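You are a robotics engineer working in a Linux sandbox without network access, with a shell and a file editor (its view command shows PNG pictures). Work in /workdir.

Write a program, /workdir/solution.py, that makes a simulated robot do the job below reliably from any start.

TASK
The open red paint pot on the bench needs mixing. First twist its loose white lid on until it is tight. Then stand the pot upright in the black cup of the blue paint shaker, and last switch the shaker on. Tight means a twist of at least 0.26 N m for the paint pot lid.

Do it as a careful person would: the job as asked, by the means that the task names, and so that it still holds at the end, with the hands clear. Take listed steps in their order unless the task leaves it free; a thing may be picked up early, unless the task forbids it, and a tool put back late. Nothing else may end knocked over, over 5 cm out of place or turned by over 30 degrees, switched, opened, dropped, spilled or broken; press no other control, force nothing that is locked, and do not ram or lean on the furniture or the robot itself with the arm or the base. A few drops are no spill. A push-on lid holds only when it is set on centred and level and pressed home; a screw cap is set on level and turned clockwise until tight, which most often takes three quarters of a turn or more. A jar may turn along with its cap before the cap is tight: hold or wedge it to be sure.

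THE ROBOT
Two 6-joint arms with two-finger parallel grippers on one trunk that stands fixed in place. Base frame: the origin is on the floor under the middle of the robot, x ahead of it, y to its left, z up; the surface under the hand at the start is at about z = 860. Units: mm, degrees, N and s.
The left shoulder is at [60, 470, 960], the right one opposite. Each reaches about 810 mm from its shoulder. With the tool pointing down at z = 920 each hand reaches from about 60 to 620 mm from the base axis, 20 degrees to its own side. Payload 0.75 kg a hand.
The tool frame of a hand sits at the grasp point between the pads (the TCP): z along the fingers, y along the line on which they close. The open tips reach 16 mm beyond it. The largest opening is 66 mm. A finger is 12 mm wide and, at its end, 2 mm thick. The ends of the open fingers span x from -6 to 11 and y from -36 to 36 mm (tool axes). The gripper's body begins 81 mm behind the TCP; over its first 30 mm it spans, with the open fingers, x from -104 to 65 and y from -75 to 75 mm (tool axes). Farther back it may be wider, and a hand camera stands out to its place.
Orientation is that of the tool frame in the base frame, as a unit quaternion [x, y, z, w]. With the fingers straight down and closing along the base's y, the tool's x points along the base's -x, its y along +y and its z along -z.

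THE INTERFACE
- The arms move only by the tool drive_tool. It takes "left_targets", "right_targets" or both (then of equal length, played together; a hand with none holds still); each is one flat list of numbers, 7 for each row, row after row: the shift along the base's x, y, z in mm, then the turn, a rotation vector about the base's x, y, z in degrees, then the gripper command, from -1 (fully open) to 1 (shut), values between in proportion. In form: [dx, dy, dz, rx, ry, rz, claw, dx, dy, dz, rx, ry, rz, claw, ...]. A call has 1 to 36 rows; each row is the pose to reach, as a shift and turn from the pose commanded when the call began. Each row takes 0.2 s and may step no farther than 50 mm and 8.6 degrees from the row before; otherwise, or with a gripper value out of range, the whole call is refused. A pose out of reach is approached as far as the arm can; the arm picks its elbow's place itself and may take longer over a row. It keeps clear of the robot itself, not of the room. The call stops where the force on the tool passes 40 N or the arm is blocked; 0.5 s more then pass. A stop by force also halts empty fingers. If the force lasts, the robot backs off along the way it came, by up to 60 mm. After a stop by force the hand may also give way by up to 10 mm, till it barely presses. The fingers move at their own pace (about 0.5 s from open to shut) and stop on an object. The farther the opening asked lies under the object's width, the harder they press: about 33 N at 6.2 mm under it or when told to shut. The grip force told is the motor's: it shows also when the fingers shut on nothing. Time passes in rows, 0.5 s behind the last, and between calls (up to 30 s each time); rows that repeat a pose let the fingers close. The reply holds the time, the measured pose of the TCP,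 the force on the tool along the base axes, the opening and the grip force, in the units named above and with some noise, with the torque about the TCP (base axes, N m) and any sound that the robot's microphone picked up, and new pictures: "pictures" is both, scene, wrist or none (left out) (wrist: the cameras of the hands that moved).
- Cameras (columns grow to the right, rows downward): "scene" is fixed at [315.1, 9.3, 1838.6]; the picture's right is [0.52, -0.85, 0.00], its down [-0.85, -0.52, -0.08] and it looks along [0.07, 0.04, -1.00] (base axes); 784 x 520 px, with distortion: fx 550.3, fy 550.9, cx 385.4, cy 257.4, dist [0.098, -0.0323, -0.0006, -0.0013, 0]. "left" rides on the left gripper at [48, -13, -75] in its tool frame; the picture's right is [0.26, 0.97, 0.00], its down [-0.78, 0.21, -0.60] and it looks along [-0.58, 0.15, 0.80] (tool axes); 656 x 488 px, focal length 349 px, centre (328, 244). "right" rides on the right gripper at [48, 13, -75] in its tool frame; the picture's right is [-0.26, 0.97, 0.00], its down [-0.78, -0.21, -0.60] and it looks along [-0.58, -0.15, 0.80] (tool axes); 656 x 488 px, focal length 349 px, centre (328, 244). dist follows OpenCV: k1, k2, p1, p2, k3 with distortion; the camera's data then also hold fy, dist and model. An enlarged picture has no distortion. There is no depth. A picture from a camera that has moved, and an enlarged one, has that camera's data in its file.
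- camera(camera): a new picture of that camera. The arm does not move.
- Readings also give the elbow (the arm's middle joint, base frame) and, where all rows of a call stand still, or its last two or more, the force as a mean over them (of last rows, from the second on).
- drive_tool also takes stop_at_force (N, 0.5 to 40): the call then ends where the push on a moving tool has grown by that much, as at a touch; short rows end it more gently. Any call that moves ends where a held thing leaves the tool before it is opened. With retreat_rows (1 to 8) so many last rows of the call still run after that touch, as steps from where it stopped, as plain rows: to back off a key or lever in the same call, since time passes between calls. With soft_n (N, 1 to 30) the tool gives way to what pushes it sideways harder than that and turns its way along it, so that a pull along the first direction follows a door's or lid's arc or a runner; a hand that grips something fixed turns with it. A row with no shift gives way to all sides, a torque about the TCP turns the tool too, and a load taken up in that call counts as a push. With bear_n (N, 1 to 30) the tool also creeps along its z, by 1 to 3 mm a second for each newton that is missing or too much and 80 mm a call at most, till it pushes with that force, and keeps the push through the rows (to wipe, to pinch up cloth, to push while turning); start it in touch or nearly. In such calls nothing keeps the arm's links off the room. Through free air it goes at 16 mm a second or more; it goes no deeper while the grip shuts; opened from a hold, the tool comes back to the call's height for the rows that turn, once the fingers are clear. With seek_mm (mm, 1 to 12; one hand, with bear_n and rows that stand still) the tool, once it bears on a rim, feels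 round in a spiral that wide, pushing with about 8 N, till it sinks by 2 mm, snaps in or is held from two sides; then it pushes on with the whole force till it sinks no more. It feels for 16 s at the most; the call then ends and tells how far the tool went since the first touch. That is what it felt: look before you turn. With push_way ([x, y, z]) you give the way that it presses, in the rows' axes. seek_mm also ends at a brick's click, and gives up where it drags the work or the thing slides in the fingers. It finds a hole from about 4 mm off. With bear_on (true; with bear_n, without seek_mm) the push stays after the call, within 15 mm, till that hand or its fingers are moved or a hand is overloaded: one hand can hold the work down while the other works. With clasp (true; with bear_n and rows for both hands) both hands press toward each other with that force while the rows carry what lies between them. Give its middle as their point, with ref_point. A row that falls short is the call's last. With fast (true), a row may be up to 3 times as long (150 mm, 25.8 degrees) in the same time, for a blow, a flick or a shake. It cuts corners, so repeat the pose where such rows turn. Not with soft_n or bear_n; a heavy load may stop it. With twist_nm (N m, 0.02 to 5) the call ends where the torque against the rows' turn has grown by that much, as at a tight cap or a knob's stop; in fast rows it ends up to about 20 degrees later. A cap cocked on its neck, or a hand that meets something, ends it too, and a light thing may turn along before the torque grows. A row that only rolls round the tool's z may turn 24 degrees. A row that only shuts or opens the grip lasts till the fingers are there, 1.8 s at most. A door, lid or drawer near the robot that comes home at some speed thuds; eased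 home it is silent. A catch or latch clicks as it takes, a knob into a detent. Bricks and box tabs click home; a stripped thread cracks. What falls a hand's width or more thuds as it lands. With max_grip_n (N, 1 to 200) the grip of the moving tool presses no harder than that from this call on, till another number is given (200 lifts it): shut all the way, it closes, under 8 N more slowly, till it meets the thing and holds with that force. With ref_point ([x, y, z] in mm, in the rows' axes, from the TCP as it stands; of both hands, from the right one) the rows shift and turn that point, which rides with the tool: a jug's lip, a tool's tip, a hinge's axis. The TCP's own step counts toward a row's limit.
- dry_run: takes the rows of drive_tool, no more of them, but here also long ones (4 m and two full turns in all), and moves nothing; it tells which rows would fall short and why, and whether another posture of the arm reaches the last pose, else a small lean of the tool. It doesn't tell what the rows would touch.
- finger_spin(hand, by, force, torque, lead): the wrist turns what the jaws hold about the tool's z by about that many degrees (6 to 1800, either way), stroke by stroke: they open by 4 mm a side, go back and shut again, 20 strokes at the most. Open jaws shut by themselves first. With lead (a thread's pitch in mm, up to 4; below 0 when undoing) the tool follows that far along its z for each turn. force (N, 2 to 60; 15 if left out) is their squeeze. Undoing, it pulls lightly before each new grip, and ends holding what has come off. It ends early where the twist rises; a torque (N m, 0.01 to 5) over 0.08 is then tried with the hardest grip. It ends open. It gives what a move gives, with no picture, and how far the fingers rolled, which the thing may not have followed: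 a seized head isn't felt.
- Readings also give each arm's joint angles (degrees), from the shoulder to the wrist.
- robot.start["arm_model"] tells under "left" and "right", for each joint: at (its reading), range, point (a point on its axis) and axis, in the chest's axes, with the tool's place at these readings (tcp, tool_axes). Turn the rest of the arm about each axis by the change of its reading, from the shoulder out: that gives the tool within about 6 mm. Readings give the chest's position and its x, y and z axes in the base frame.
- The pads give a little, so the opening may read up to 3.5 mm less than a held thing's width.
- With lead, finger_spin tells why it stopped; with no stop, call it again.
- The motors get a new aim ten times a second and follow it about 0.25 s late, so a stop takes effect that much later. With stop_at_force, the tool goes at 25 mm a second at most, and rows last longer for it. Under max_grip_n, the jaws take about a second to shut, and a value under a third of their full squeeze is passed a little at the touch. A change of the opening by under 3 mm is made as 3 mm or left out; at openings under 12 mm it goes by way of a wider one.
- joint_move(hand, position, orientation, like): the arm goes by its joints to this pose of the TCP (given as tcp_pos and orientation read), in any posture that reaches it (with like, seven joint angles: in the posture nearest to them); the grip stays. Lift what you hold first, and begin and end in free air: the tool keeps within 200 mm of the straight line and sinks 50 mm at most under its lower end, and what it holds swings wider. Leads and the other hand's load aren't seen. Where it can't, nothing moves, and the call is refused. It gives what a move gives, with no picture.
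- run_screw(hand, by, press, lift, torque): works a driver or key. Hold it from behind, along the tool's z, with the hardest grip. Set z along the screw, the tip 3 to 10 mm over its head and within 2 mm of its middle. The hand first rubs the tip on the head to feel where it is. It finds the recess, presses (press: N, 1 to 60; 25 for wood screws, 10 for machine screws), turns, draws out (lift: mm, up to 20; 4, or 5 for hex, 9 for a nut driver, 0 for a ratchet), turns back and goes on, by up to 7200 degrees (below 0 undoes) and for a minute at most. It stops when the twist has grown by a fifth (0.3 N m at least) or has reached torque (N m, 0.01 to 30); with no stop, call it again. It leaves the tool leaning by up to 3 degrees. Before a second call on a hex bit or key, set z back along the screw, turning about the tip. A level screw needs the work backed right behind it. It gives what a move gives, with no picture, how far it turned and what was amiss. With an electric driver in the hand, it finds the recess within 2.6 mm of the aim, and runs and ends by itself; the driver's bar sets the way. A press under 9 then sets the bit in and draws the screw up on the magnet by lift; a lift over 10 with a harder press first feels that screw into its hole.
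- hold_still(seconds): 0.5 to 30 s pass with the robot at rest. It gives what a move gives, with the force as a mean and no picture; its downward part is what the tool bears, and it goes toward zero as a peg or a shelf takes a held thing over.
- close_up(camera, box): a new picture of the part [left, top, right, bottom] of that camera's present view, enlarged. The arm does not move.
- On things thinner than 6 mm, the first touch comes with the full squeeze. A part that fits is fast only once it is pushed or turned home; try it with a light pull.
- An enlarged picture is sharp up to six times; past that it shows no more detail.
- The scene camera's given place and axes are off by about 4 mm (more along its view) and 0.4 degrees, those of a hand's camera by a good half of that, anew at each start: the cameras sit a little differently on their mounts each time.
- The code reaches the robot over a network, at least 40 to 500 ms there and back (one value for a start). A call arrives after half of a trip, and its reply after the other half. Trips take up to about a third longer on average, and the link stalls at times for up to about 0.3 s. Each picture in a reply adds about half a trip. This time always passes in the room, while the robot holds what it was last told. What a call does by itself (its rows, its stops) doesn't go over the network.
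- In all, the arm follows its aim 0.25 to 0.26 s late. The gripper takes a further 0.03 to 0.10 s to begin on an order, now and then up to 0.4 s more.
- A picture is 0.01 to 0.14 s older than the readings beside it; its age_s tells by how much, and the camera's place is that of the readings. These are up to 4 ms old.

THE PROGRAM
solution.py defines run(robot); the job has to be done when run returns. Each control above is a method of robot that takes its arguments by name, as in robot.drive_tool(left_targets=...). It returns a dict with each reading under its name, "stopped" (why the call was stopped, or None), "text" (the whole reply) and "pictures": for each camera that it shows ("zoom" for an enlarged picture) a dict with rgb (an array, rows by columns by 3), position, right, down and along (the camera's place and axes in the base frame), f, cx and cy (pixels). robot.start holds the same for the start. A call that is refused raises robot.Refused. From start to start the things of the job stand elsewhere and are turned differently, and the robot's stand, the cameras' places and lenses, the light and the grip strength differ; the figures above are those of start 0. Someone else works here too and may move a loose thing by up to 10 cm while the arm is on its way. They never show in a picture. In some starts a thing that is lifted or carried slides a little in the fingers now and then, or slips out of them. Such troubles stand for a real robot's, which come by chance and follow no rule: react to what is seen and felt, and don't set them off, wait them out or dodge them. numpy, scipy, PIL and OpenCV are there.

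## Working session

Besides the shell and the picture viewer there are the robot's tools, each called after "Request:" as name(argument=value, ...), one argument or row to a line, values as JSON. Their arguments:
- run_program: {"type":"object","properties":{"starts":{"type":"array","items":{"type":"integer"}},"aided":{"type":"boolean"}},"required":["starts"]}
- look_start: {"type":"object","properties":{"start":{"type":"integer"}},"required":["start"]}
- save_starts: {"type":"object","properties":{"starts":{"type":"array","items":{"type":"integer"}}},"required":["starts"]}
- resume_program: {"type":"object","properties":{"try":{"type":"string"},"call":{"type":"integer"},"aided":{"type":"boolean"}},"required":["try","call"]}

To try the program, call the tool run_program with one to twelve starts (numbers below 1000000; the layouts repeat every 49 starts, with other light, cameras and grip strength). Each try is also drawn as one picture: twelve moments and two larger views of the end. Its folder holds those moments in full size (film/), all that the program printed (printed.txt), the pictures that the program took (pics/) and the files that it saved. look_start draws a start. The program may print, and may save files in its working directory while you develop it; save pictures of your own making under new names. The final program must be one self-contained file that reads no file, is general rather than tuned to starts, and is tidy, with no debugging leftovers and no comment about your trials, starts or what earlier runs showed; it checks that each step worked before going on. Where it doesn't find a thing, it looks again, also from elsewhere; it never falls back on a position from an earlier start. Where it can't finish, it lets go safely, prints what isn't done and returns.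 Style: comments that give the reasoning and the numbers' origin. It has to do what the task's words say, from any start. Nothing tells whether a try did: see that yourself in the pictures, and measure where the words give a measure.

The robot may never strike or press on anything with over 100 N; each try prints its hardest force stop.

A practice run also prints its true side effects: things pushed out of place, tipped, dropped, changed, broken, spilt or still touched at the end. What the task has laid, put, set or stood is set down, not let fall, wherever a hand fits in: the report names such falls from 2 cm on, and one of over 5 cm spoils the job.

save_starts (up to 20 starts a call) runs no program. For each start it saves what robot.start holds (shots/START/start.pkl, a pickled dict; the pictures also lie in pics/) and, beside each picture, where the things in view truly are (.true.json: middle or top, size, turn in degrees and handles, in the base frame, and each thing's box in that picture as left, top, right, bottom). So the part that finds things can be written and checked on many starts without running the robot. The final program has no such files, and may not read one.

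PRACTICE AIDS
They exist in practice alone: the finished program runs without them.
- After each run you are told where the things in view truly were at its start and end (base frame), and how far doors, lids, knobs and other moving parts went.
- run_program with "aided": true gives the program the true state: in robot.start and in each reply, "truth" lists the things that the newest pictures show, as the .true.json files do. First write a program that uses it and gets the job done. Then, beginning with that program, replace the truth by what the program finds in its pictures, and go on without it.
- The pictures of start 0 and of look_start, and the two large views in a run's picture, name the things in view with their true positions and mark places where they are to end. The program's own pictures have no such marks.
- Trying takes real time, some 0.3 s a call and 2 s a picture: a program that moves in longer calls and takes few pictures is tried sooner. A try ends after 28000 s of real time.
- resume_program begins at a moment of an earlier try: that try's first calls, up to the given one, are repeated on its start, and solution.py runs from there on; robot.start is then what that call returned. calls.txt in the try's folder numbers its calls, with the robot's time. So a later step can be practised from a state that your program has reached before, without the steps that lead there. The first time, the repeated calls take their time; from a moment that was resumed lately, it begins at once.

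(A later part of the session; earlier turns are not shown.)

```bash
cd /workdir && cat src/e_job.py
```

```text
# --------------------------------------------------------------------------------------------
# The job
# --------------------------------------------------------------------------------------------

PARK = np.array([250.0, 470, 1160])      # the left hand, out of the fixed camera's way; mirrored for the right
REST = np.array([280.0, -200, 1100])     # the right hand waiting, clear of the left one and the spray booth
# Where the two hands meet on the pot (the lid's middle): the lowest place where the right
# gripper, which reaches 104 mm below its fingers when level, clears the things on the bench.
MEETING = np.array([340.0, 140, 1077])
FROM_RIGHT = attitude(80, 0, 180)
TRAVEL = 1000.0                          # at this height a held pot's foot clears the 70 mm figures
LID_OPENING = 46.0                       # 8 mm of room on each side of the lid
# The lid's middle in the left tool's frame, for the twist and for the cup. The tips stay 4 mm over
# its lower edge: on the pot's shoulder they would jam, which feels just like a tight lid.
UPRIGHT_SEAT, SLANTED_SEAT = np.array([0, 0, 13.5]), np.array([0, 0, 8.5])
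# The wrist's reading includes its friction, which is measured and taken off. The aim lies well
# over the 0.26 N m that the task asks for, and under the 0.4 N m at which the pads slip.
TWIST_AIM, TWIST_ENOUGH = 0.33, 0.28
PADDLE = np.array([-84.0, -28, -51.5])   # the switch's paddle at TOUCH, from the cup, in the shaker's axes


class Job:
    """The left hand handles the lid and the switch; the right holds the pot against the twist."""

    def __init__(self, robot):
        self.cell = Cell(robot)
        self.left, self.right = self.cell.left, self.cell.right
        self.seat = self.up = None       # the held lid's middle and axis, in the left tool's frame
        self.perch = None                # the lid's middle from the right TCP, while that holds the pot
        self.radius = LID_RADIUS         # the lid's radius as the left camera sees it
        self.width = 2 * LID_RADIUS - 1.5    # and its width as the left fingers feel it; the pads give
        self.home = None                 # where the lid lay and the hand's axes there: a free spot
        self.cup = self.yaw = None
        self.tight = self.stood = False

    # ---- looking

    def park(self):
        left = self.left
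        if left.position[2] < TRAVEL + 20:
            left.move(np.append(left.position[:2], TRAVEL + 30))
        if self.cell.map:
            left.wind(0)
        else:
            self.right.move(PARK * [1, -1, 1], attitude(0))
        left.move(PARK, attitude(0))

    def survey(self):
        self.park()
        self.cell.survey()

    def open_pot(self):
        return next(iter(scan(mouth_score, self.cell.views, BENCH + POT_HEIGHT, 0.7)), None)

    def find_lid(self, height):
        """The loose lid, or the one on the red pot, by the height of its middle.

        From above, the lids of the other pots look the same. The hand's camera tells them apart.
        """
        left = self.left
        left.opening = LID_OPENING
        for guess in sorted(scan(lid_score, self.cell.views, BENCH + height, 0.6), key=left.arm.distance):
            axes = attitude(left.arm.heading(guess))
            short = max(0, left.arm.distance(guess) - 500)      # an upright hand reaches 560 mm up here
            left.move(np.append(guess[:2], TRAVEL) + short * axes[:, 0], axes)
            picture = left.look()
            place, score = fit(lid_score, picture, guess, 10)
            if score > 0.75 and (height < LID_HEIGHT or red_share(picture, place) > 0.15):
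                return place
        raise Trouble("the lid isn't to be seen where it was expected")

    def find_shaker(self):
        cups = scan(cup_score, self.cell.views, CUP_MIDDLE, 0.5)
        if not cups:
            raise Trouble("the shaker's cup isn't to be seen")
        picture = self.cell.close_up(cups[0], 130)
        self.yaw = shaker_yaw(picture, cups[0])
        self.cup = fit(cup_score, picture, cups[0], 3, yaw=self.yaw)[0]

    def lid_in_cup(self):
        """Where the fixed camera sees the lid of a pot that stands in the cup, or None."""
        expected = np.append(self.cup[:2], CUP_FLOOR + LID_SEATED)
        place, score = fit(lid_score, self.cell.close_up(expected, 90), expected, 9)
        return place if score > 0.6 else None

    def running(self):
        """A running shaker swings its cup by 3 mm each way; at rest the lid's place is steady to 0.3 mm."""
        places = []
        for _ in range(6):
            places += [place for place in [self.lid_in_cup()] if place is not None]
            if len(places) > 1 and np.ptp(places, axis=0).max() > 1.5:
                return True
        return False

    def fit_lid(self, picture, guess, reach, axis):
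        """The lid near the left fingers; the guess if it doesn't show well.

        Only its size tells its distance, which a shadow can mimic, so a change of that must pay for itself.
        """
        ray = unit(guess - picture.position)
        side = unit(np.cross(ray, picture.axes[1]))

        def score(picture, middles, gap=2.0):
            cost = 0.07 * np.abs((middles - guess) @ ray) / reach
            return near_lid_score(picture, middles, gap, axis, self.radius) - cost
        middle, value = fit(score, picture, guess, reach, np.array([side, np.cross(ray, side), 2.5 * ray]))
        return middle if value > 0.6 else guess

    def see_lid(self, picture):
        """Measures the lid between the left fingers afresh, as it may slide. Gives the picture back."""
        left = self.left
        if not left.holding:
            raise Trouble("the lid slipped out of the fingers")
        self.seat = left.axes.T @ (self.fit_lid(picture, self.lid, 5, left.axes @ self.up) - left.position)
        return picture

    @property
    def lid(self):
        return self.left.position + self.left.axes @ self.seat

    # ---- the left hand with the lid

    def lean_for(self, *places):
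        """How far the fingers must lean outward to work at these places."""
        beyond = max(self.left.arm.distance(place) for place in places) - 545    # upright, the arm ends at 587
        if beyond > 130:
            raise Trouble("the lid or the pot is out of reach")
        return 0.0 if beyond < 0 else min(12 + 0.3 * beyond, 30)      # past 30 the camera gets too low

    def carry(self, lid, axes, **options):
        self.left.move(lid - axes @ self.seat, axes, **options)

    def lift(self, z, speed=20.0):
        self.left.move(self.left.position + (z - self.lid[2]) * UP, speed=speed)

    def unwind(self):
        """Gives an upright wrist room to turn either way."""
        if self.left.upright:
            self.left.wind(0)

    def pick(self, place, lean):
        """Takes a level lid by its side, with the fingers turned away from whatever stands near."""
        left = self.left
        on_bench = place[2] < BENCH + LID_HEIGHT
        # Leaning pads meet the lid farther along x. On the bench the tips go down to its lower edge.
        seat = UPRIGHT_SEAT - 4 * on_bench * UP + np.sin(np.radians(lean)) * np.array([10, 0, 4])
        hull = np.array([[x, side * (LID_OPENING / 2 + 2 + 0.6 * back + room), TIP - back]
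                         for x in (-12, -4, 4, 12) for side in (-1, 1) for back in range(0, 60, 6) for room in (0, 5)])

        def crowding(offset):
            axes = attitude(left.arm.heading(place) + offset, 90 - lean)
            return self.cell.clutter(place + (hull - seat) @ axes.T).mean() + abs(offset) / 2000
        offset = min(np.arange(-90, 91, 10) * (0.4 if lean else 1), key=crowding)
        axes = attitude(left.arm.heading(place) + offset, 90 - lean)
        for height in (65, 20):
            left.hover(seat, place, axes, height)
            place, score = fit(lid_score, left.look(), place, 8)
            if score < 0.7:
                raise Trouble("the lid has been moved")
        beyond = 7 * on_bench
        height = left.sink(seat, place - beyond * UP) - beyond
        if abs(height) > 5.5:
            raise Trouble("the fingers don't get down round the lid")
        if on_bench:
            left.touched(BENCH)
        self.seat, self.up = seat, left.axes.T @ UP
        self.home = self.home or (place, axes)
        left.grip(0)
        if not 26 < left.width < 32:
            raise Trouble("the fingers didn't close on the lid")
        if on_bench:
            self.width = left.width
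        # Blur and shading shift an edge a little. While the lid's height is still known, learn
        # its seeming radius, from which its distance is told later.
        picture = left.look()
        place = fit(near_lid_score, picture, place, 4)[0]
        *shift, self.radius = climb(lambda x: near_lid_score(picture, place + x[:2] @ LEVEL, 1.0, radius=x[2]),
                                    np.array([0, 0, LID_RADIUS]), 0.3)
        self.seat = left.axes.T @ (place + shift @ LEVEL - left.position)

    def see_mouth(self, mouth, axes):
        """Holds the lid where the camera sees the pot's mouth past it; gives the mouth, or None."""
        self.carry(mouth + 51 * UP - 12 * axes[:, 0], axes)
        mouth, score = fit(mouth_score, self.see_lid(self.left.look()), mouth, 12)
        return mouth if score > 0.6 else None

    def start_thread(self, mouth, axes):
        """Sets the lid on the pot and gives it its first turn; tells whether it went over the neck."""
        left = self.left
        rest = mouth + (LID_RESTS - POT_HEIGHT) * UP
        left.hover(self.seat, rest, axes, 12)
        self.see_lid(left.look())
        # The neck takes the lid within 1.4 mm. A lid that misses stops on the rim, 4.5 mm too high.
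        seated = -3 < left.sink(self.seat, rest - 6 * UP, across=0.55) - 6 < 2.2
        if seated:
            # Only a press of some 7 N keeps the light pot from turning along on the bench.
            left.swing(2.2)
            if left.upright:
                left.roll(150, step=12)
            else:
                left.drive([np.append(np.zeros(3), -7 * row * UP @ left.tilt) for row in range(1, 11)],
                           ref_point=(left.read_pose[1] @ self.seat).tolist())
            left.swing(-2.2)
        self.lift(rest[2] + 30, speed=6)
        return seated

    def cap(self, mouth):
        """Ends with the pot hanging from its lid in the left hand."""
        left = self.left
        place = self.find_lid(LID_HEIGHT / 2)
        lean = self.lean_for(place, mouth)
        self.pick(place, lean)
        self.lift(TRAVEL - 40)
        for _ in range(3):
            # Upright, the wrist starts where it has 160 degrees to go and the gripper's long side
            # sweeps round on the robot's side. Leaning, the whole hand swings about the pot.
            axes = attitude(left.arm.heading(mouth) + (35 if lean else -15), 90 - lean)
            mouth = self.see_mouth(mouth, axes)
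            if mouth is None:
                self.survey()
                mouth = self.open_pot()
                if mouth is None or self.lean_for(mouth) > lean:
                    break
            elif self.start_thread(mouth, axes):
                if self.see_mouth(mouth, left.axes) is None:      # the pot has come along
                    return
                self.unwind()
        raise Trouble("the lid didn't go on the pot")

    # ---- both hands

    def ready_right(self):
        """Brings the right hand level, into the posture from which it reaches the meeting place."""
        right = self.right
        if right.upright:
            self.cell.call("joint_move", hand="right", position=REST.tolist(), like=[22, -21, 0, 144, 108, 64, 53],
                           orientation=Rotation.from_matrix(FROM_RIGHT).as_quat().tolist())
            right.aim = FROM_RIGHT

    def to_meeting(self):
        left = self.left
        if self.lid[2] < TRAVEL:
            self.lift(TRAVEL)
        self.unwind()
        # Turn about the vertical only, till the fingers lie across the left arm's line.
        side = np.degrees(np.arctan2(left.axes[1, 1], left.axes[0, 1]))
        self.carry(MEETING, righted(turn([0, 0, (55 - side + 90) % 180 - 90]) @ left.axes, self.up))
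        return self.see_lid(left.look())

    def hold_body(self):
        """The right hand takes the pot low on its body, well under the left one's fingers."""
        right = self.right
        along, right.opening = FROM_RIGHT[:, 2], OPEN
        for back in (110, 55, 0):
            grasp = self.lid - 32 * UP - (4 + back) * along
            right.settle(grasp, FROM_RIGHT, *((3, 4) if back else (1.5, 2, 15)))
            if back:
                right.look()
        right.grip(0)
        self.perch = self.lid - right.position
        if not 27 < right.width < 34:
            raise Trouble("the right hand didn't get the pot")

    def release_body(self):
        right = self.right
        right.grip(OPEN)
        right.move(right.position - 80 * FROM_RIGHT[:, 2], speed=20)
        right.move(REST, FROM_RIGHT)

    def open_over_lid(self, wrist):
        """The left hand lets go of the pot, which the right one holds, and winds its last joint."""
        left, right = self.left, self.right
        if not right.holding:
            raise Trouble("the pot slipped out of the right hand")
        left.grip(LID_OPENING)
        over = right.position + self.perch + 35 * UP
        left.move(np.append(left.position[:2], over[2]), speed=15)
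        if not left.upright:
            left.move(over, righted(left.axes, UP, -UP))
        left.wind(wrist)

    def regrip(self, axes, seat, leeway=1.0):
        """Takes the lid anew. The pot is 2 mm wider, so the fingers' opening tells if they are too low."""
        left, right = self.left, self.right
        for attempt in range(4):
            # The camera sees little of the bench here; only the lid's place from the hand matters.
            for height, reach in ((35, 24), (14, 6))[attempt > 0:]:      # a new posture shifts it by up to 20 mm
                left.hover(seat, right.position + self.perch, axes, height)
                self.perch = self.fit_lid(left.glance(), right.position + self.perch, reach, UP) - right.position
            if left.sink(seat, right.position + self.perch + attempt * UP, across=0.7) < 3:
                self.seat, self.up = left.axes.T @ (right.position + self.perch - left.position), left.axes.T @ UP
                left.grip(0)
                if abs(left.width - self.width) < leeway:
                    return
                left.grip(LID_OPENING)
            left.move(left.position + 14 * UP, speed=15)
        raise Trouble("the left hand didn't get the lid")

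    def tighten(self):
        """Turns the lid till it resists hard, and then does so at once under a fresh grip too.

        A wrist that has drifted off the lid's axis also meets resistance; a fresh grip ends that.
        """
        left = self.left
        for _ in range(6):
            self.open_over_lid(56)
            twists = []
            for _ in range(3):
                left.roll(2, rest=2)
                twists.append(left.twist)
            friction = np.clip(np.mean(twists), 0.03, 0.1)
            self.regrip(attitude(0), UPRIGHT_SEAT)       # across the right fingers, so the pot can't swivel
            twists = []
            while left.joints[6] > -160 and max(twists, default=0) < TWIST_AIM and left.width > self.width - 2:
                # Once it seats, the twist grows by 0.02 N m a degree.
                left.roll(12 if len(twists) > 3 and twists[-1] < 0.13 else 4, rest=3)
                twists.append(left.twist - friction)
                if len(twists) > 3 and min(twists[-4:]) > TWIST_ENOUGH - 0.05 and twists[-1] < twists[-4] + 0.03:
                    break                # no longer rising: the pads slip, or the hand is off the axis
            if max(twists[:2], default=0) > 0.2 and max(twists[:5]) > TWIST_ENOUGH:
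                self.tight = True
                return
        raise Trouble("the lid didn't get tight")

    # ---- the shaker

    def stand_in_cup(self):
        left = self.left
        for _ in range(4):
            # Only nearly level fingers reach the cup; 12 degrees off the arm's line the wrist is in range.
            axes = righted(attitude(left.arm.heading(self.cup) + 12, 30, 180), self.up)
            over = (CUP_FLOOR - CUP_MIDDLE + LID_SEATED + 45) * UP
            # From 100 mm short of it the cup shows beyond the lid, half of its outline against blue.
            self.carry(self.cup + over - 100 * unit(axes[:, 2] * [1, 1, 0]), axes)
            cup, score = fit(cup_score, left.look(), self.cup, 15, yaw=self.yaw)
            if score < 0.3:
                self.carry(MEETING, axes)
                self.cell.survey()
                self.find_shaker()
                continue
            axes = righted(axes, self.up)
            self.carry(cup + over, axes)
            left.hover(self.seat - LID_SEATED * self.up, np.append(cup[:2], CUP_FLOOR), axes, 26)
            # The pot has 3 mm of room and may hang askew: steer by its foot and the cup's near edge as seen.
            picture, axis = self.see_lid(left.glance()), left.axes @ self.up
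            seen, score = fit(cup_score, picture, cup, 5, yaw=self.yaw)
            floor = np.append((seen if score > 0.18 else cup)[:2], CUP_FLOOR)
            seen, score = fit(foot_score, picture, self.lid - LID_SEATED * axis, 5, axis=axis)
            foot = left.axes.T @ ((seen if score > 0.6 else self.lid - LID_SEATED * axis) - left.position)
            # Pressing the cup down would start the motor, so stop just over its floor.
            if left.sink(foot, floor + 3 * UP, across=0.8) < 4:
                left.grip(50)
                left.move(left.position - 60 * left.axes[:, 2], speed=15)
                return
            self.lift(CUP_RIM + LID_SEATED + 30, speed=8)
        raise Trouble("the pot didn't go into the cup")

    def pot_into_cup(self):
        self.ready_right()
        mouth = self.open_pot()
        if mouth is not None:
            self.tight = False
            self.cap(mouth)
        else:
            place = self.find_lid(LID_SEATED + 1.5)
            self.pick(place, self.lean_for(place))
        if red_share(self.to_meeting(), self.lid) < 0.05:
            raise Trouble("the pot isn't under the lid")
        self.hold_body()
        self.tighten()
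        self.open_over_lid(-140)
        self.regrip(attitude(-35, 30, 180), SLANTED_SEAT)
        self.release_body()
        self.stand_in_cup()

    def switch_on(self):
        """Pinches the paddle by its sides and lifts it from TOUCH to RUN."""
        left = self.left
        frame = turn([0, 0, self.yaw])
        paddle = self.cup + frame @ PADDLE
        # The steepest fingers that reach with the elbow still bent keep the camera over the pots.
        for pitch in range(66, 45, -3):
            along = attitude(left.arm.heading(paddle) + 15, pitch)[:, 2]
            across = unit(frame[:, 1] - along * (along @ frame[:, 1]))
            axes = np.stack([np.cross(across, along), across, along], 1)
            grasp = paddle - axes @ [4, 0, 10]
            joints, miss = left.solve(grasp, axes, np.array([45.0, 45, 0, 60, 0, 50, 45]))
            if miss < 1 and joints[3] > 42:
                break
        left.opening = 34
        left.move(grasp - 70 * along + 70 * UP, axes)
        for back in (70, 25):
            left.settle(grasp - back * along, axes, across=2.5, height=3)
            left.look()
        left.settle(grasp, axes, speed=10)
        left.grip(0, max_grip_n=10)
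        pinched, clicks, start = 7 < left.width < 17, self.cell.clicks, left.position[2]
        # The paddle's whole travel is 15 mm, but the stretched arm gives by 2 mm a newton.
        for _ in range(8):
            if not pinched or self.cell.clicks > clicks or left.position[2] > start + 14:
                break
            left.drive([np.append(share * 6 * UP, np.zeros(3)) for share in (0.5, 1, 1)])
        left.grip(34, max_grip_n=200)
        left.move(left.position - 60 * along, speed=15)

    # ---- the whole

    def free_hands(self):
        """After a failed step: sets down whatever is held, where the lid lay, and opens both hands."""
        left, right = self.left, self.right
        if left.holding and not right.holding and left.axes[2, 0] > 0.7:     # so slanted, it can't get down
            self.to_meeting()
            self.hold_body()
        if right.holding:
            self.open_over_lid(50)
            self.regrip(attitude(0), UPRIGHT_SEAT, leeway=5)
        if not right.upright and np.linalg.norm(right.position - REST) > 50:
            self.release_body()
        if left.holding:
            place, axes = self.home
            self.lift(max(self.lid[2], TRAVEL - 20))
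            self.unwind()
            axes = righted(axes, self.up)
            self.carry(np.append(place[:2], self.lid[2]), axes)
            left.look()
            # The pot may or may not hang under the lid: feel for the bench from over its height.
            left.hover(self.seat, place, axes, LID_RESTS)
            left.sink(self.seat, place, across=3)
        if left.opening == 0:
            left.grip(LID_OPENING, max_grip_n=200)

    def advance(self):
        """Looks at the bench and does the next thing that is wanting; tells whether all is done."""
        self.free_hands()
        self.survey()
        self.find_shaker()
        self.stood = self.tight and self.lid_in_cup() is not None
        if not self.stood:
            self.pot_into_cup()
        elif self.running():
            return True
        else:
            self.switch_on()
        return False


def run(robot):
    job = Job(robot)
    for _ in range(12):      # three rounds do the job when nothing goes wrong
        try:
            if job.advance():
                print("Done: the lid is tight, the pot stands in the cup and the shaker runs.")
                return
        except Trouble as trouble:
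            print(f"Trouble: {trouble}.")
    try:
        job.free_hands()
        job.park()
    except Trouble as trouble:
        print(f"Trouble: {trouble}.")
    steps = (("tightening the lid", job.tight), ("standing the pot in the cup", job.stood), ("switching on", False))
    print("Not done:", ", ".join(step for step, done in steps if not done))
```

```bash
cd /workdir && cat src/z_debug.py rep.py b.sh; ls runs | tail -20; ls runs/033_start1 runs/033_start1/*/ | head -60
```

```text
# ---- development tracing (goes to trace.txt)
import builtins
np.set_printoptions(precision=1,suppress=True,linewidth=200)
_n=[0]; _job=[None]; _f=open('trace.txt','w')
def log(*a,**k): builtins.print(*a,file=_f,flush=True,**k)
def print(*a,**k): builtins.print(*a,**k); log('!!',*a,**k)
_call=Cell.call
def call(self,name,**k):
    r=_call(self,name,**k); _n[0]+=1
    extra=[l for l in r['text'].split('\n') if not l.startswith(('left_','right_','chest','clock','left joints','right joints','stops so far')) and 'times; it has' not in l and l!='taken' and l.strip()]
    if extra: log('  [%d %s]'%(_n[0],name),extra)
    if 'truth' in r and r.get('pictures') and name=='camera':
        log('        truth',[(t['name'][6:],t['centre'],t['yaw'],t['tilt']) for t in r['truth'] if t['name'] in('paint pot','paint pot lid') and np.hypot(*(np.array(t['centre'])-self.left.position)[:2])<35])
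    return r
Cell.call=call
_fit=fit
def fit(score,picture,guess,reach,*a,**k):
    p,v=_fit(score,picture,guess,reach,*a,**k)
    if reach!=2: log('      fit',score.__name__,p,'d',p-guess,round(v,2))
    return p,v
_red=red_share
def red_share(*a):
    v=_red(*a); log('      red',round(v,2)); return v
_look=Hand.look
_fits=[]
_bfit=BenchMap._refine
def bfit(self,p,prior,cell):
    r=_bfit(self,p,prior,cell)
    if cell==1: _fits.append('(%.2f %.1f)'%r[1:])
    return r
BenchMap._refine=bfit
def look(self):
    _fits.clear(); s=self.shift
    p=_look(self); log('    look',_n[0],self.side,*_fits,'' if s is not self.shift else 'STALE','at',self.position,'shift',self.shift,'tilt',turn_of(self.tilt),'w',self.width); return p
Hand.look=look
_grip=Hand.grip
def grip(self,o,**k):
    _grip(self,o,**k)
    if o==0: log('    grip',self.side,self.width,'F',self.reading('finger_force'),'at',self.position)
Hand.grip=grip
_touched=Hand.touched
def touched(self,z):
    m=self.mount; _touched(self,z); log('    touched',self.mount-m)
Hand.touched=touched
def trace(cls,name,after=None):
    f=getattr(cls,name)
    def g(self,*a,**k):
        n=_n[0]
        if after is None: log('>',name,n,'t=%.0f'%_job[0].cell.last['clock'] if _job[0] else '',*[x for x in a if np.size(x)<4])
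        r=f(self,*a,**k)
        if after: 
            s=after(self,r,a,_n[0]-n)
            if s: log('    '+name,s)
        return r
    setattr(cls,name,g)
for m in 'survey find_lid pick start_thread to_meeting hold_body release_body regrip tighten stand_in_cup switch_on'.split(): trace(Job,m)
trace(Job,'see_lid',lambda s,r,a,n:'seat %s r %.2f'%(s.seat,s.radius))
trace(Job,'find_shaker',lambda s,r,a,n:'yaw %.1f'%s.yaw)
trace(Hand,'settle',lambda s,r,a,n:'n=%d miss %s'%(n,s.miss(a[0],a[1])) if n>4 else '')
trace(Hand,'sink',lambda s,r,a,n:'left %.1f n=%d miss %s'%(r,n,(a[1]-s.position-s.axes@a[0])[:2]))
_roll=Hand.roll
def roll(self,angle,**k):
    _roll(self,angle,**k)
    if 0<angle<13: log('(%d %.2f)'%(self.joints[6],self.twist),end='')
Hand.roll=roll
_init=Job.__init__
def init(self,robot): _init(self,robot); _job[0]=self
Job.__init__=init
import sys,re,glob
for d in sorted(sum((glob.glob(f'/workdir/runs/{a}*') for a in sys.argv[1:]),[])):
    L=open(d+'/trace.txt').read().split('\n'); print('==',d.split('/')[-1])
    out=[]; rel=[]
    for l in L:
        if 'truth [' in l:
            t=eval(l[l.index('truth [')+6:]); pots=[x for x in t if x[0]=='pot']; lids=[x for x in t if x[0]=='pot lid']
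            if pots and lids:
                p,q=max(pots,key=lambda x:x[1][2]),max(lids,key=lambda x:x[1][2]); r=((p[2]-q[2])%360,q[1][2]-p[1][2],p[3])
                if r[1]<45 and (not rel or abs(r[0]-rel[-1][0])>2 or r[2]>4): rel.append(r); out.append('{%d dz%d t%d}'%r)
        m=re.findall(r'\(-?\d+ (-?0\.\d\d)\)',l) if l.startswith('(') else []
        if m: out.append('T['+' '.join(x.replace('0.','.') for x in m)+']')
        m=re.search(r'> (\w+) (\d+)',l)
        if m and m[1] not in('tighten','release_body','find_lid'): out.append('\n '*(m[1] in('pick','to_meeting','stand_in_cup'))+m[1].upper()[:6]+m[2])
        m=re.search(r'sink left (\S+) n=(\d+)',l)
        if m: out.append('sink%s/%s'%(m[1],m[2]))
        m=re.search(r'grip (\w)\w+ (\S+) F',l)
        if m: out.append('g%s%s'%(m[1],m[2]))
        m=re.search(r'touched \[(.*)\]',l)
        if m: out.append('touch'+m[1].split()[-1])
        m=re.search(r'look \d+ (\w)\w+ (.*?) at',l)
        if m and ('STALE' in m[2] or m[2].count('(')>1): out.append('look'+m[1]+m[2].replace(' ','_'))
        m=re.search(r'fit (\w*?)_?score.* (\S+)$',l)
        if m and float(m[2])<(0.35 if m[1]=='cup' else 0.7): out.append('%s=%s'%(m[1] or 'near',m[2]))
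        m=re.search(r'fit (cup|foot)_score.* d (\[.*\])',l)
        if m and out and any('STAND' in o for o in out[-6:]): out.append(m[1][0]+'d'+','.join(m[2][1:-1].split()[:2]))
        m=re.search(r'settle n=(\d+)',l)
        if m and int(m[1])>6: out.append('settle'+m[1])
        if '!!' in l: out.append('\n '+l[l.index('!!'):][:110])
        m=re.search(r"\[\d+ \w+\] (.*)",l)
        if m: out.append(m[1][:70])
    print(' '.join(out))
#!/bin/bash
cd /workdir; ./build.sh src/a_head.py src/b_hand.py src/c_round.py src/d_cell.py src/e_job.py "$@"
028_start1
028_start27
028_start3
028_start31
028_start44
028_start9
029_start3
029_start44
030_start3
030_start31
031_start31
032_start1
032_start3
032_start31
033_start1
033_start25
033_start31
033_start33
033_start46
033_start9
runs/033_start1:
calls.txt
film
film.png
pics
printed.txt
solution.py
trace.txt

runs/033_start1/film/:
00_0s.png
01_20s.png
02_43s.png
03_61s.png
04_80s.png
05_103s.png
06_122s.png
07_154s.png
08_181s.png
09_215s.png
10_266s.png
11_312s.png

runs/033_start1/pics/:
000_left.json
000_left.png
000_right.json
000_right.png
000_scene.json
000_scene.png
003_zoom.json
003_zoom.png
004_zoom.json
004_zoom.png
005_zoom.json
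005_zoom.png
006_zoom.json
006_zoom.png
007_zoom.json
007_zoom.png
008_zoom.json
008_zoom.png
010_zoom.json
010_zoom.png
014_left.json
014_left.png
016_left.json
016_left.png
020_left.json
020_left.png
024_left.json
024_left.png
043_left.json
043_left.png
047_left.json
047_left.png
049_left.json
049_left.png
075_left.json
075_left.png
```

Request:
run_program(
  starts=[2,4,5,6,7,8,10,11,12,13,14,15],
  aided=true,
)

```text
start 2: the program ran to its end; ended at 304 s after 219 calls; force stops 0; side effects: none; picture: runs/034_start2/film.png
truly, at the start (base frame, mm): paint pot middle [326.0, 24.0, 882.0], turned 47.0 degrees; paint shaker cup seat top [608.0, 30.0, 930.0], turned -90.0 degrees; paint shaker mode switch middle [530.0, 2.0, 887.0], turned to -0.0 degrees (shut 0.0, open 40.0); paint pot lid middle [365.0, -61.0, 903.0], turned -60.0 degrees; unpainted cat figure middle [350.0, -120.0, 892.0], turned -80.0 degrees; paint pot middle [365.0, -61.0, 882.0], turned -60.0 degrees; paint pot lid middle [430.0, 29.0, 903.0], turned -85.0 degrees; paint pot middle [430.0, 29.0, 882.0], turned -85.0 degrees; unpainted owl figure middle [380.0, 300.0, 894.0], turned -90.0 degrees; paint pot lid middle [450.0, 200.0, 866.0], turned 180.0 degrees; ultrasonic cleaner start key middle [546.0, 195.0, 902.0], slid to -0.0 (shut 0.0, open 3.0); paint shaker cup middle [608.0, 30.0, 933.0], slid to -0.0 (shut 0.0, open 4.0); paint shaker middle [600.0, 30.0, 890.0], turned -90.0 degrees; plinth middle [370.0, 450.0, 871.0], turned -90.0 degrees; spray booth turntable middle [560.0, -311.0, 880.0], turned to 0.0 degrees (shut 0.0, open 360.0)
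truly, at the end (base frame, mm): paint pot middle [326.0, 24.0, 882.0], turned 47.0 degrees; paint shaker cup seat top [608.0, 30.0, 930.0], turned -90.0 degrees; paint shaker mode switch middle [530.0, 2.0, 887.0], turned to -0.0 degrees (shut 0.0, open 40.0); unpainted cat figure middle [350.0, -120.0, 892.0], turned -80.0 degrees; paint pot lid middle [365.0, -61.0, 903.0], turned -60.0 degrees; paint pot middle [365.0, -61.0, 882.0], turned -60.0 degrees; plinth middle [370.0, 450.0, 871.0], turned -90.0 degrees; plinth middle [370.0, 530.0, 871.0], turned -90.0 degrees; paint pot lid middle [430.0, 29.0, 903.0], turned -85.0 degrees; unpainted owl figure middle [380.0, 300.0, 894.0], turned -90.0 degrees; paint pot middle [430.0, 29.0, 882.0], turned -85.0 degrees; bench drill quill middle [580.0, 520.0, 1027.0], slid to 0.0 (shut 0.0, open 56.0); filament spool middle [380.0, 685.0, 883.0], turned -40.0 degrees; bench drill chuck middle [580.0, 520.0, 992.0], turned to -0.0 degrees (shut 0.0, open 360.0); spray booth turntable middle [560.0, -311.0, 880.0], turned to 0.0 degrees (shut 0.0, open 360.0); spray booth fan switch middle [435.0, -495.0, 896.0], turned to -0.0 degrees (shut 0.0, open 40.0)
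truly, parts that move: paint shaker mode switch turns from 0 (shut) to 40 (open) degrees: -0 at the start, -0 to -0 on the way, -0 at the end; ultrasonic cleaner start key slides from 0 (shut) to 3 (open) mm: -0 at the start, -0 to -0 on the way, -0 at the end; paint shaker cup slides from 0 (shut) to 4 (open) mm: -0 at the start, -0 to -0 on the way, -0 at the end; spray booth turntable turns from 0 (shut) to 360 (open) degrees: 0 at the start, 0 to 0 on the way, 0 at the end; spray booth fan switch turns from 0 (shut) to 40 (open) degrees: -0 at the start, -0 to -0 on the way, -0 at the end; bench drill quill slides from 0 (shut) to 56 (open) mm: 0 at the start, 0 to 0 on the way, 0 at the end; bench drill chuck turns from 0 (shut) to 360 (open) degrees: -0 at the start, -0 to -0 on the way, -0 at the end; bench drill bit slides from 0 (shut) to 14 (open) mm: -0 at the start, -0 to -0 on the way, -0 at the end
Trouble: the lid isn't to be seen where it was expected.
Trouble: the lid isn't to be seen where it was expected.
Trouble: the lid isn't to be seen where it was expected.
Trouble: the lid isn't to be seen where it was expected.
Trouble: the lid isn't to be seen where it was expected.
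Trouble: the lid isn't to be seen where it was expected.
Trouble: the lid isn't to be seen where it was expected.
Trouble: the lid isn't to be seen where it was expected.
Trouble: the lid isn't to be seen where it was expected.
Trouble: the lid isn't to be seen where it was expected.
Trouble: the lid isn't to be seen where it was expected.
Trouble: the lid isn't to be seen where it was expected.
Not done: tightening the lid, standing the pot in the cup, switching on

start 4: the program ran to its end; ended at 364 s after 241 calls; force stops 0; side effects: none; picture: runs/034_start4/film.png
truly, at the start (base frame, mm): paint pot middle [303.0, 39.0, 882.0], turned -25.0 degrees; paint shaker cup seat top [608.0, -20.0, 930.0], turned -90.0 degrees; paint shaker mode switch middle [530.0, -48.0, 887.0], turned to -0.0 degrees (shut 0.0, open 40.0); paint pot lid middle [331.0, -60.0, 903.0], turned -60.0 degrees; unpainted owl figure middle [380.0, 250.0, 894.0], turned -90.0 degrees; paint pot middle [331.0, -60.0, 882.0], turned -60.0 degrees; unpainted cat figure middle [350.0, -170.0, 892.0], turned -80.0 degrees; paint pot lid middle [396.0, 30.0, 903.0], turned -85.0 degrees; paint pot lid middle [450.0, 150.0, 866.0], turned 180.0 degrees; paint pot middle [396.0, 30.0, 882.0], turned -85.0 degrees; ultrasonic cleaner start key middle [546.0, 145.0, 902.0], slid to -0.0 (shut 0.0, open 3.0); plinth middle [370.0, 400.0, 871.0], turned -90.0 degrees; bench drill feed lever middle [551.0, 414.0, 1182.0], turned to -0.0 degrees (shut 0.0, open 60.0); bench drill power switch middle [535.0, 470.0, 1094.0], turned to -0.0 degrees (shut 0.0, open 40.0); paint shaker cup middle [608.0, -20.0, 933.0], slid to -0.0 (shut 0.0, open 4.0); cleaner tank middle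 [665.0, 200.0, 955.0], turned -180.0 degrees
truly, at the end (base frame, mm): paint pot middle [606.0, -15.0, 952.0], turned 174.0 degrees; paint shaker cup seat top [608.0, -18.0, 930.0], turned -90.0 degrees; paint shaker mode switch middle [530.0, -48.0, 899.0], turned to 39.9 degrees (shut 0.0, open 40.0); unpainted cat figure middle [350.0, -170.0, 892.0], turned -80.0 degrees; paint pot lid middle [331.0, -60.0, 903.0], turned -60.0 degrees; paint pot middle [331.0, -60.0, 882.0], turned -60.0 degrees; bench drill power switch middle [535.0, 470.0, 1094.0], turned to -0.0 degrees (shut 0.0, open 40.0); bench drill feed lever middle [551.0, 414.0, 1182.0], turned to -0.0 degrees (shut 0.0, open 60.0); plinth middle [370.0, 480.0, 871.0], turned -90.0 degrees; paint pot lid middle [396.0, 30.0, 903.0], turned -85.0 degrees; plinth middle [370.0, 400.0, 871.0], turned -90.0 degrees; paint pot middle [396.0, 30.0, 882.0], turned -85.0 degrees; filament spool middle [380.0, 635.0, 883.0], turned -40.0 degrees; bench drill quill middle [580.0, 470.0, 1027.0], slid to 0.0 (shut 0.0, open 56.0); bench drill chuck middle [580.0, 470.0, 992.0], turned to -0.0 degrees (shut 0.0, open 360.0); unpainted owl figure middle [380.0, 250.0, 894.0], turned -90.0 degrees
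truly, parts that move: paint shaker mode switch turns from 0 (shut) to 40 (open) degrees: -0 at the start, -0 to 40 on the way, 39.9 at the end; ultrasonic cleaner start key slides from 0 (shut) to 3 (open) mm: -0 at the start, -0 to -0 on the way, -0 at the end; bench drill feed lever turns from 0 (shut) to 60 (open) degrees: -0 at the start, -0 to -0 on the way, -0 at the end; bench drill power switch turns from 0 (shut) to 40 (open) degrees: -0 at the start, -0 to -0 on the way, -0 at the end; paint shaker cup slides from 0 (shut) to 4 (open) mm: -0 at the start, -0 to 0.1 on the way, 0.1 at the end; spray booth fan switch turns from 0 (shut) to 40 (open) degrees: -0 at the start, -0 to -0 on the way, -0 at the end; bench drill quill slides from 0 (shut) to 56 (open) mm: 0 at the start, 0 to 0 on the way, 0 at the end; bench drill chuck turns from 0 (shut) to 360 (open) degrees: -0 at the start, -0 to -0 on the way, -0 at the end
Done: the lid is tight, the pot stands in the cup and the shaker runs.

start 5: the program ran to its end; ended at 350 s after 232 calls; force stops 0; side effects: none; picture: runs/034_start5/film.png
truly, at the start (base frame, mm): paint pot middle [374.0, 105.0, 882.0], turned -168.0 degrees; paint shaker cup seat top [608.0, 30.0, 930.0], turned -90.0 degrees; paint shaker mode switch middle [530.0, 2.0, 887.0], turned to -0.0 degrees (shut 0.0, open 40.0); unpainted cat figure middle [350.0, -120.0, 892.0], turned -80.0 degrees; paint pot lid middle [430.0, 127.0, 903.0], turned -85.0 degrees; paint pot lid middle [365.0, 37.0, 903.0], turned -60.0 degrees; unpainted owl figure middle [380.0, 300.0, 894.0], turned -90.0 degrees; paint pot middle [430.0, 127.0, 882.0], turned -85.0 degrees; paint pot middle [365.0, 37.0, 882.0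], turned -60.0 degrees; paint pot lid middle [450.0, 200.0, 866.0], turned 180.0 degrees; ultrasonic cleaner start key middle [546.0, 195.0, 902.0], slid to -0.0 (shut 0.0, open 3.0); paint shaker cup middle [608.0, 30.0, 933.0], slid to -0.0 (shut 0.0, open 4.0); plinth middle [370.0, 450.0, 871.0], turned -90.0 degrees; paint shaker middle [600.0, 30.0, 890.0], turned -90.0 degrees; cleaner tank middle [665.0, 250.0, 955.0], turned -180.0 degrees; ultrasonic cleaner middle [650.0, 250.0, 895.0], turned -90.0 degrees
truly, at the end (base frame, mm): paint pot middle [609.0, 32.0, 952.0], turned 22.0 degrees; paint shaker cup seat top [608.0, 30.0, 930.0], turned -90.0 degrees; paint shaker mode switch middle [529.0, 2.0, 899.0], turned to 39.9 degrees (shut 0.0, open 40.0); unpainted cat figure middle [350.0, -120.0, 892.0], turned -80.0 degrees; bench drill power switch middle [535.0, 520.0, 1094.0], turned to -0.0 degrees (shut 0.0, open 40.0); bench drill feed lever middle [551.0, 464.0, 1182.0], turned to -0.0 degrees (shut 0.0, open 60.0); plinth middle [370.0, 450.0, 871.0], turned -90.0 degrees; plinth middle [370.0, 530.0, 871.0], turned -90.0 degrees; paint pot lid middle [365.0, 37.0, 903.0], turned -60.0 degrees; unpainted owl figure middle [380.0, 300.0, 894.0], turned -90.0 degrees; paint pot middle [365.0, 37.0, 882.0], turned -60.0 degrees; bench drill quill middle [580.0, 520.0, 1027.0], slid to 0.0 (shut 0.0, open 56.0); filament spool middle [380.0, 685.0, 883.0], turned -40.0 degrees; bench drill chuck middle [580.0, 520.0, 992.0], turned to -0.0 degrees (shut 0.0, open 360.0); spray booth turntable middle [560.0, -311.0, 880.0], turned to 0.0 degrees (shut 0.0, open 360.0); bench drill middle [620.0, 520.0, 1010.0], turned -90.0 degrees
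truly, parts that move: paint shaker mode switch turns from 0 (shut) to 40 (open) degrees: -0 at the start, -0 to 40 on the way, 39.9 at the end; ultrasonic cleaner start key slides from 0 (shut) to 3 (open) mm: -0 at the start, -0 to -0 on the way, -0 at the end; paint shaker cup slides from 0 (shut) to 4 (open) mm: -0 at the start, -0 to 0.1 on the way, 0.1 at the end; bench drill quill slides from 0 (shut) to 56 (open) mm: 0 at the start, 0 to 0 on the way, 0 at the end; bench drill chuck turns from 0 (shut) to 360 (open) degrees: -0 at the start, -0 to -0 on the way, -0 at the end; spray booth turntable turns from 0 (shut) to 360 (open) degrees: 0 at the start, 0 to 0 on the way, 0 at the end; paint shaker shaft slides from -3 (shut) to 3 (open) mm: 0 at the start, -1.2 to 3 on the way, 3 at the end; figure bench second top drawer slides from 0 (shut) to 400 (open) mm: 0 at the start, 0 to 0 on the way, 0 at the end
Done: the lid is tight, the pot stands in the cup and the shaker runs.

start 6: the program ran to its end; ended at 395 s after 247 calls; force stops 0; side effects: none; picture: runs/034_start6/film.png
truly, at the start (base frame, mm): paint pot middle [327.0, 215.0, 882.0], turned -146.0 degrees; paint shaker cup seat top [608.0, -20.0, 930.0], turned -90.0 degrees; paint shaker mode switch middle [530.0, -48.0, 887.0], turned to -0.0 degrees (shut 0.0, open 40.0); paint pot lid middle [365.0, 13.0, 903.0], turned -60.0 degrees; paint pot middle [365.0, 13.0, 882.0], turned -60.0 degrees; unpainted cat figure middle [350.0, -170.0, 892.0], turned -80.0 degrees; unpainted owl figure middle [380.0, 250.0, 894.0], turned -90.0 degrees; paint pot lid middle [430.0, 103.0, 903.0], turned -85.0 degrees; paint pot middle [430.0, 103.0, 882.0], turned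 -85.0 degrees; bench drill feed lever middle [551.0, 414.0, 1182.0], turned to -0.0 degrees (shut 0.0, open 60.0); paint pot lid middle [450.0, 150.0, 866.0], turned 180.0 degrees; plinth middle [370.0, 400.0, 871.0], turned -90.0 degrees; bench drill power switch middle [535.0, 470.0, 1094.0], turned to -0.0 degrees (shut 0.0, open 40.0); paint shaker cup middle [608.0, -20.0, 933.0], slid to -0.0 (shut 0.0, open 4.0); ultrasonic cleaner start key middle [546.0, 145.0, 902.0], slid to -0.0 (shut 0.0, open 3.0); paint shaker middle [600.0, -20.0, 890.0], turned -90.0 degrees
truly, at the end (base frame, mm): paint pot middle [608.0, -20.0, 952.0], turned 32.0 degrees; paint shaker cup seat top [607.0, -22.0, 930.0], turned -91.0 degrees; paint shaker mode switch middle [529.0, -46.0, 899.0], turned to 39.9 degrees (shut 0.0, open 40.0); unpainted cat figure middle [350.0, -170.0, 892.0], turned -80.0 degrees; bench drill power switch middle [535.0, 470.0, 1094.0], turned to -0.0 degrees (shut 0.0, open 40.0); bench drill feed lever middle [551.0, 414.0, 1182.0], turned to -0.0 degrees (shut 0.0, open 60.0); plinth middle [370.0, 480.0, 871.0], turned -90.0 degrees; plinth middle [370.0, 400.0, 871.0], turned -90.0 degrees; paint pot lid middle [365.0, 13.0, 903.0], turned -60.0 degrees; paint pot middle [365.0, 13.0, 882.0], turned -60.0 degrees; bench drill quill middle [580.0, 470.0, 1027.0], slid to 0.0 (shut 0.0, open 56.0); filament spool middle [380.0, 635.0, 883.0], turned -40.0 degrees; bench drill chuck middle [580.0, 470.0, 992.0], turned to -0.0 degrees (shut 0.0, open 360.0); unpainted owl figure middle [380.0, 250.0, 894.0], turned -90.0 degrees; spray booth turntable middle [560.0, -361.0, 880.0], turned to 0.0 degrees (shut 0.0, open 360.0); bench drill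 middle [620.0, 470.0, 1010.0], turned -90.0 degrees
truly, parts that move: paint shaker mode switch turns from 0 (shut) to 40 (open) degrees: -0 at the start, -0 to 40 on the way, 39.9 at the end; bench drill feed lever turns from 0 (shut) to 60 (open) degrees: -0 at the start, -0 to -0 on the way, -0 at the end; bench drill power switch turns from 0 (shut) to 40 (open) degrees: -0 at the start, -0 to -0 on the way, -0 at the end; paint shaker cup slides from 0 (shut) to 4 (open) mm: -0 at the start, -0 to 0.1 on the way, -0 at the end; ultrasonic cleaner start key slides from 0 (shut) to 3 (open) mm: -0 at the start, -0 to -0 on the way, -0 at the end; bench drill quill slides from 0 (shut) to 56 (open) mm: 0 at the start, 0 to 0 on the way, 0 at the end; bench drill chuck turns from 0 (shut) to 360 (open) degrees: -0 at the start, -0 to -0 on the way, -0 at the end; bench drill bit slides from 0 (shut) to 14 (open) mm: -0 at the start, -0 to -0 on the way, -0 at the end
Done: the lid is tight, the pot stands in the cup and the shaker runs.

start 7: the program ran to its end; ended at 324 s after 223 calls; force stops 0; side effects: none; picture: runs/034_start7/film.png
truly, at the start (base frame, mm): paint pot middle [381.0, 144.0, 882.0], turned -100.0 degrees; paint shaker cup seat top [608.0, 30.0, 930.0], turned -90.0 degrees; paint shaker mode switch middle [530.0, 2.0, 887.0], turned to -0.0 degrees (shut 0.0, open 40.0); unpainted owl figure middle [380.0, 300.0, 894.0], turned -90.0 degrees; unpainted cat figure middle [350.0, -120.0, 892.0], turned -80.0 degrees; paint pot lid middle [365.0, 58.0, 903.0], turned -60.0 degrees; paint pot lid middle [430.0, 148.0, 903.0], turned -85.0 degrees; paint pot middle [365.0, 58.0, 882.0], turned -60.0 degrees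; paint pot middle [430.0, 148.0, 882.0], turned -85.0 degrees; paint pot lid middle [450.0, 200.0, 866.0], turned 180.0 degrees; plinth middle [370.0, 450.0, 871.0], turned -90.0 degrees; bench drill feed lever middle [551.0, 464.0, 1182.0], turned to -0.0 degrees (shut 0.0, open 60.0); ultrasonic cleaner start key middle [546.0, 195.0, 902.0], slid to -0.0 (shut 0.0, open 3.0); plinth middle [370.0, 530.0, 871.0], turned -90.0 degrees; bench drill quill middle [580.0, 520.0, 1027.0], slid to 0.0 (shut 0.0, open 56.0); paint shaker cup middle [608.0, 30.0, 933.0], slid to -0.0 (shut 0.0, open 4.0)
truly, at the end (base frame, mm): paint pot middle [608.0, 30.0, 952.0], turned 83.0 degrees; paint shaker cup seat top [608.0, 28.0, 930.0], turned -90.0 degrees; paint shaker mode switch middle [529.0, 2.0, 899.0], turned to 39.9 degrees (shut 0.0, open 40.0); unpainted cat figure middle [350.0, -120.0, 892.0], turned -80.0 degrees; bench drill power switch middle [535.0, 520.0, 1094.0], turned to -0.0 degrees (shut 0.0, open 40.0); bench drill feed lever middle [551.0, 464.0, 1182.0], turned to -0.0 degrees (shut 0.0, open 60.0); plinth middle [370.0, 450.0, 871.0], turned -90.0 degrees; plinth middle [370.0, 530.0, 871.0], turned -90.0 degrees; unpainted owl figure middle [380.0, 300.0, 894.0], turned -90.0 degrees; paint pot lid middle [365.0, 58.0, 903.0], turned -60.0 degrees; bench drill quill middle [580.0, 520.0, 1027.0], slid to 0.0 (shut 0.0, open 56.0); paint pot middle [365.0, 58.0, 882.0], turned -60.0 degrees; bench drill chuck middle [580.0, 520.0, 992.0], turned to -0.0 degrees (shut 0.0, open 360.0); filament spool middle [380.0, 685.0, 883.0], turned -40.0 degrees; bench drill middle [620.0, 520.0, 1010.0], turned -90.0 degrees; paint pot lid middle [608.0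, 30.0, 973.0], turned 109.0 degrees
truly, parts that move: paint shaker mode switch turns from 0 (shut) to 40 (open) degrees: -0 at the start, -0 to 39.9 on the way, 39.9 at the end; bench drill feed lever turns from 0 (shut) to 60 (open) degrees: -0 at the start, -0 to -0 on the way, -0 at the end; ultrasonic cleaner start key slides from 0 (shut) to 3 (open) mm: -0 at the start, -0 to -0 on the way, -0 at the end; bench drill quill slides from 0 (shut) to 56 (open) mm: 0 at the start, 0 to 0 on the way, 0 at the end; paint shaker cup slides from 0 (shut) to 4 (open) mm: -0 at the start, -0 to 0.1 on the way, 0 at the end; bench drill chuck turns from 0 (shut) to 360 (open) degrees: -0 at the start, -0 to -0 on the way, -0 at the end; spray booth turntable turns from 0 (shut) to 360 (open) degrees: 0 at the start, 0 to 0 on the way, 0 at the end; paint shaker shaft slides from -3 (shut) to 3 (open) mm: 0 at the start, -1.2 to 3 on the way, -0.3 at the end
Done: the lid is tight, the pot stands in the cup and the shaker runs.

start 8: the program ran to its end; ended at 440 s after 244 calls; force stops 0; side effects: none; picture: runs/034_start8/film.png
truly, at the start (base frame, mm): paint pot middle [324.0, 164.0, 882.0], turned 24.0 degrees; paint shaker cup seat top [608.0, 30.0, 930.0], turned -90.0 degrees; paint shaker mode switch middle [530.0, 2.0, 887.0], turned to -0.0 degrees (shut 0.0, open 40.0); unpainted cat figure middle [350.0, -120.0, 892.0], turned -80.0 degrees; paint pot lid middle [365.0, 52.0, 903.0], turned -60.0 degrees; unpainted owl figure middle [380.0, 300.0, 894.0], turned -90.0 degrees; paint pot middle [365.0, 52.0, 882.0], turned -60.0 degrees; bench drill feed lever middle [552.0, 464.0, 1182.0], turned to -0.0 degrees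 (shut 0.0, open 60.0); paint pot lid middle [430.0, 142.0, 903.0], turned -85.0 degrees; paint pot lid middle [450.0, 200.0, 866.0], turned 180.0 degrees; plinth middle [370.0, 450.0, 871.0], turned -90.0 degrees; paint pot middle [430.0, 142.0, 882.0], turned -85.0 degrees; ultrasonic cleaner start key middle [546.0, 195.0, 902.0], slid to -0.0 (shut 0.0, open 3.0); paint shaker cup middle [608.0, 30.0, 933.0], slid to -0.0 (shut 0.0, open 4.0); plinth middle [370.0, 530.0, 871.0], turned -90.0 degrees; paint shaker middle [600.0, 30.0, 890.0], turned -90.0 degrees
truly, at the end (base frame, mm): paint pot middle [608.0, 28.0, 952.0], turned -148.0 degrees; paint shaker cup seat top [608.0, 31.0, 930.0], turned -90.0 degrees; paint shaker mode switch middle [530.0, 1.0, 899.0], turned to 39.9 degrees (shut 0.0, open 40.0); unpainted cat figure middle [350.0, -120.0, 892.0], turned -80.0 degrees; bench drill power switch middle [535.0, 520.0, 1094.0], turned to -0.0 degrees (shut 0.0, open 40.0); bench drill feed lever middle [552.0, 464.0, 1182.0], turned to -0.0 degrees (shut 0.0, open 60.0); plinth middle [370.0, 450.0, 871.0], turned -90.0 degrees; plinth middle [370.0, 530.0, 871.0], turned -90.0 degrees; unpainted owl figure middle [380.0, 300.0, 894.0], turned -90.0 degrees; paint pot lid middle [365.0, 52.0, 903.0], turned -60.0 degrees; paint pot middle [365.0, 52.0, 882.0], turned -60.0 degrees; bench drill quill middle [580.0, 520.0, 1027.0], slid to 0.0 (shut 0.0, open 56.0); bench drill chuck middle [580.0, 520.0, 992.0], turned to -0.0 degrees (shut 0.0, open 360.0); filament spool middle [380.0, 685.0, 883.0], turned -40.0 degrees; spray booth turntable middle [560.0, -311.0, 880.0], turned to 0.0 degrees (shut 0.0, open 360.0); bench drill middle [620.0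, 520.0, 1010.0], turned -90.0 degrees
truly, parts that move: paint shaker mode switch turns from 0 (shut) to 40 (open) degrees: -0 at the start, -0 to 40 on the way, 39.9 at the end; bench drill feed lever turns from 0 (shut) to 60 (open) degrees: -0 at the start, -0 to -0 on the way, -0 at the end; ultrasonic cleaner start key slides from 0 (shut) to 3 (open) mm: -0 at the start, -0 to -0 on the way, -0 at the end; paint shaker cup slides from 0 (shut) to 4 (open) mm: -0 at the start, -0 to 0.5 on the way, 0 at the end; spray booth turntable turns from 0 (shut) to 360 (open) degrees: 0 at the start, 0 to 0 on the way, 0 at the end; paint shaker shaft slides from -3 (shut) to 3 (open) mm: 0 at the start, -3 to 2.7 on the way, -0.4 at the end; bench drill quill slides from 0 (shut) to 56 (open) mm: 0 at the start, 0 to 0 on the way, 0 at the end; bench drill chuck turns from 0 (shut) to 360 (open) degrees: -0 at the start, -0 to -0 on the way, -0 at the end
Done: the lid is tight, the pot stands in the cup and the shaker runs.

start 10: the program ran to its end; ended at 416 s after 283 calls; force stops 0; side effects: none; picture: runs/034_start10/film.png
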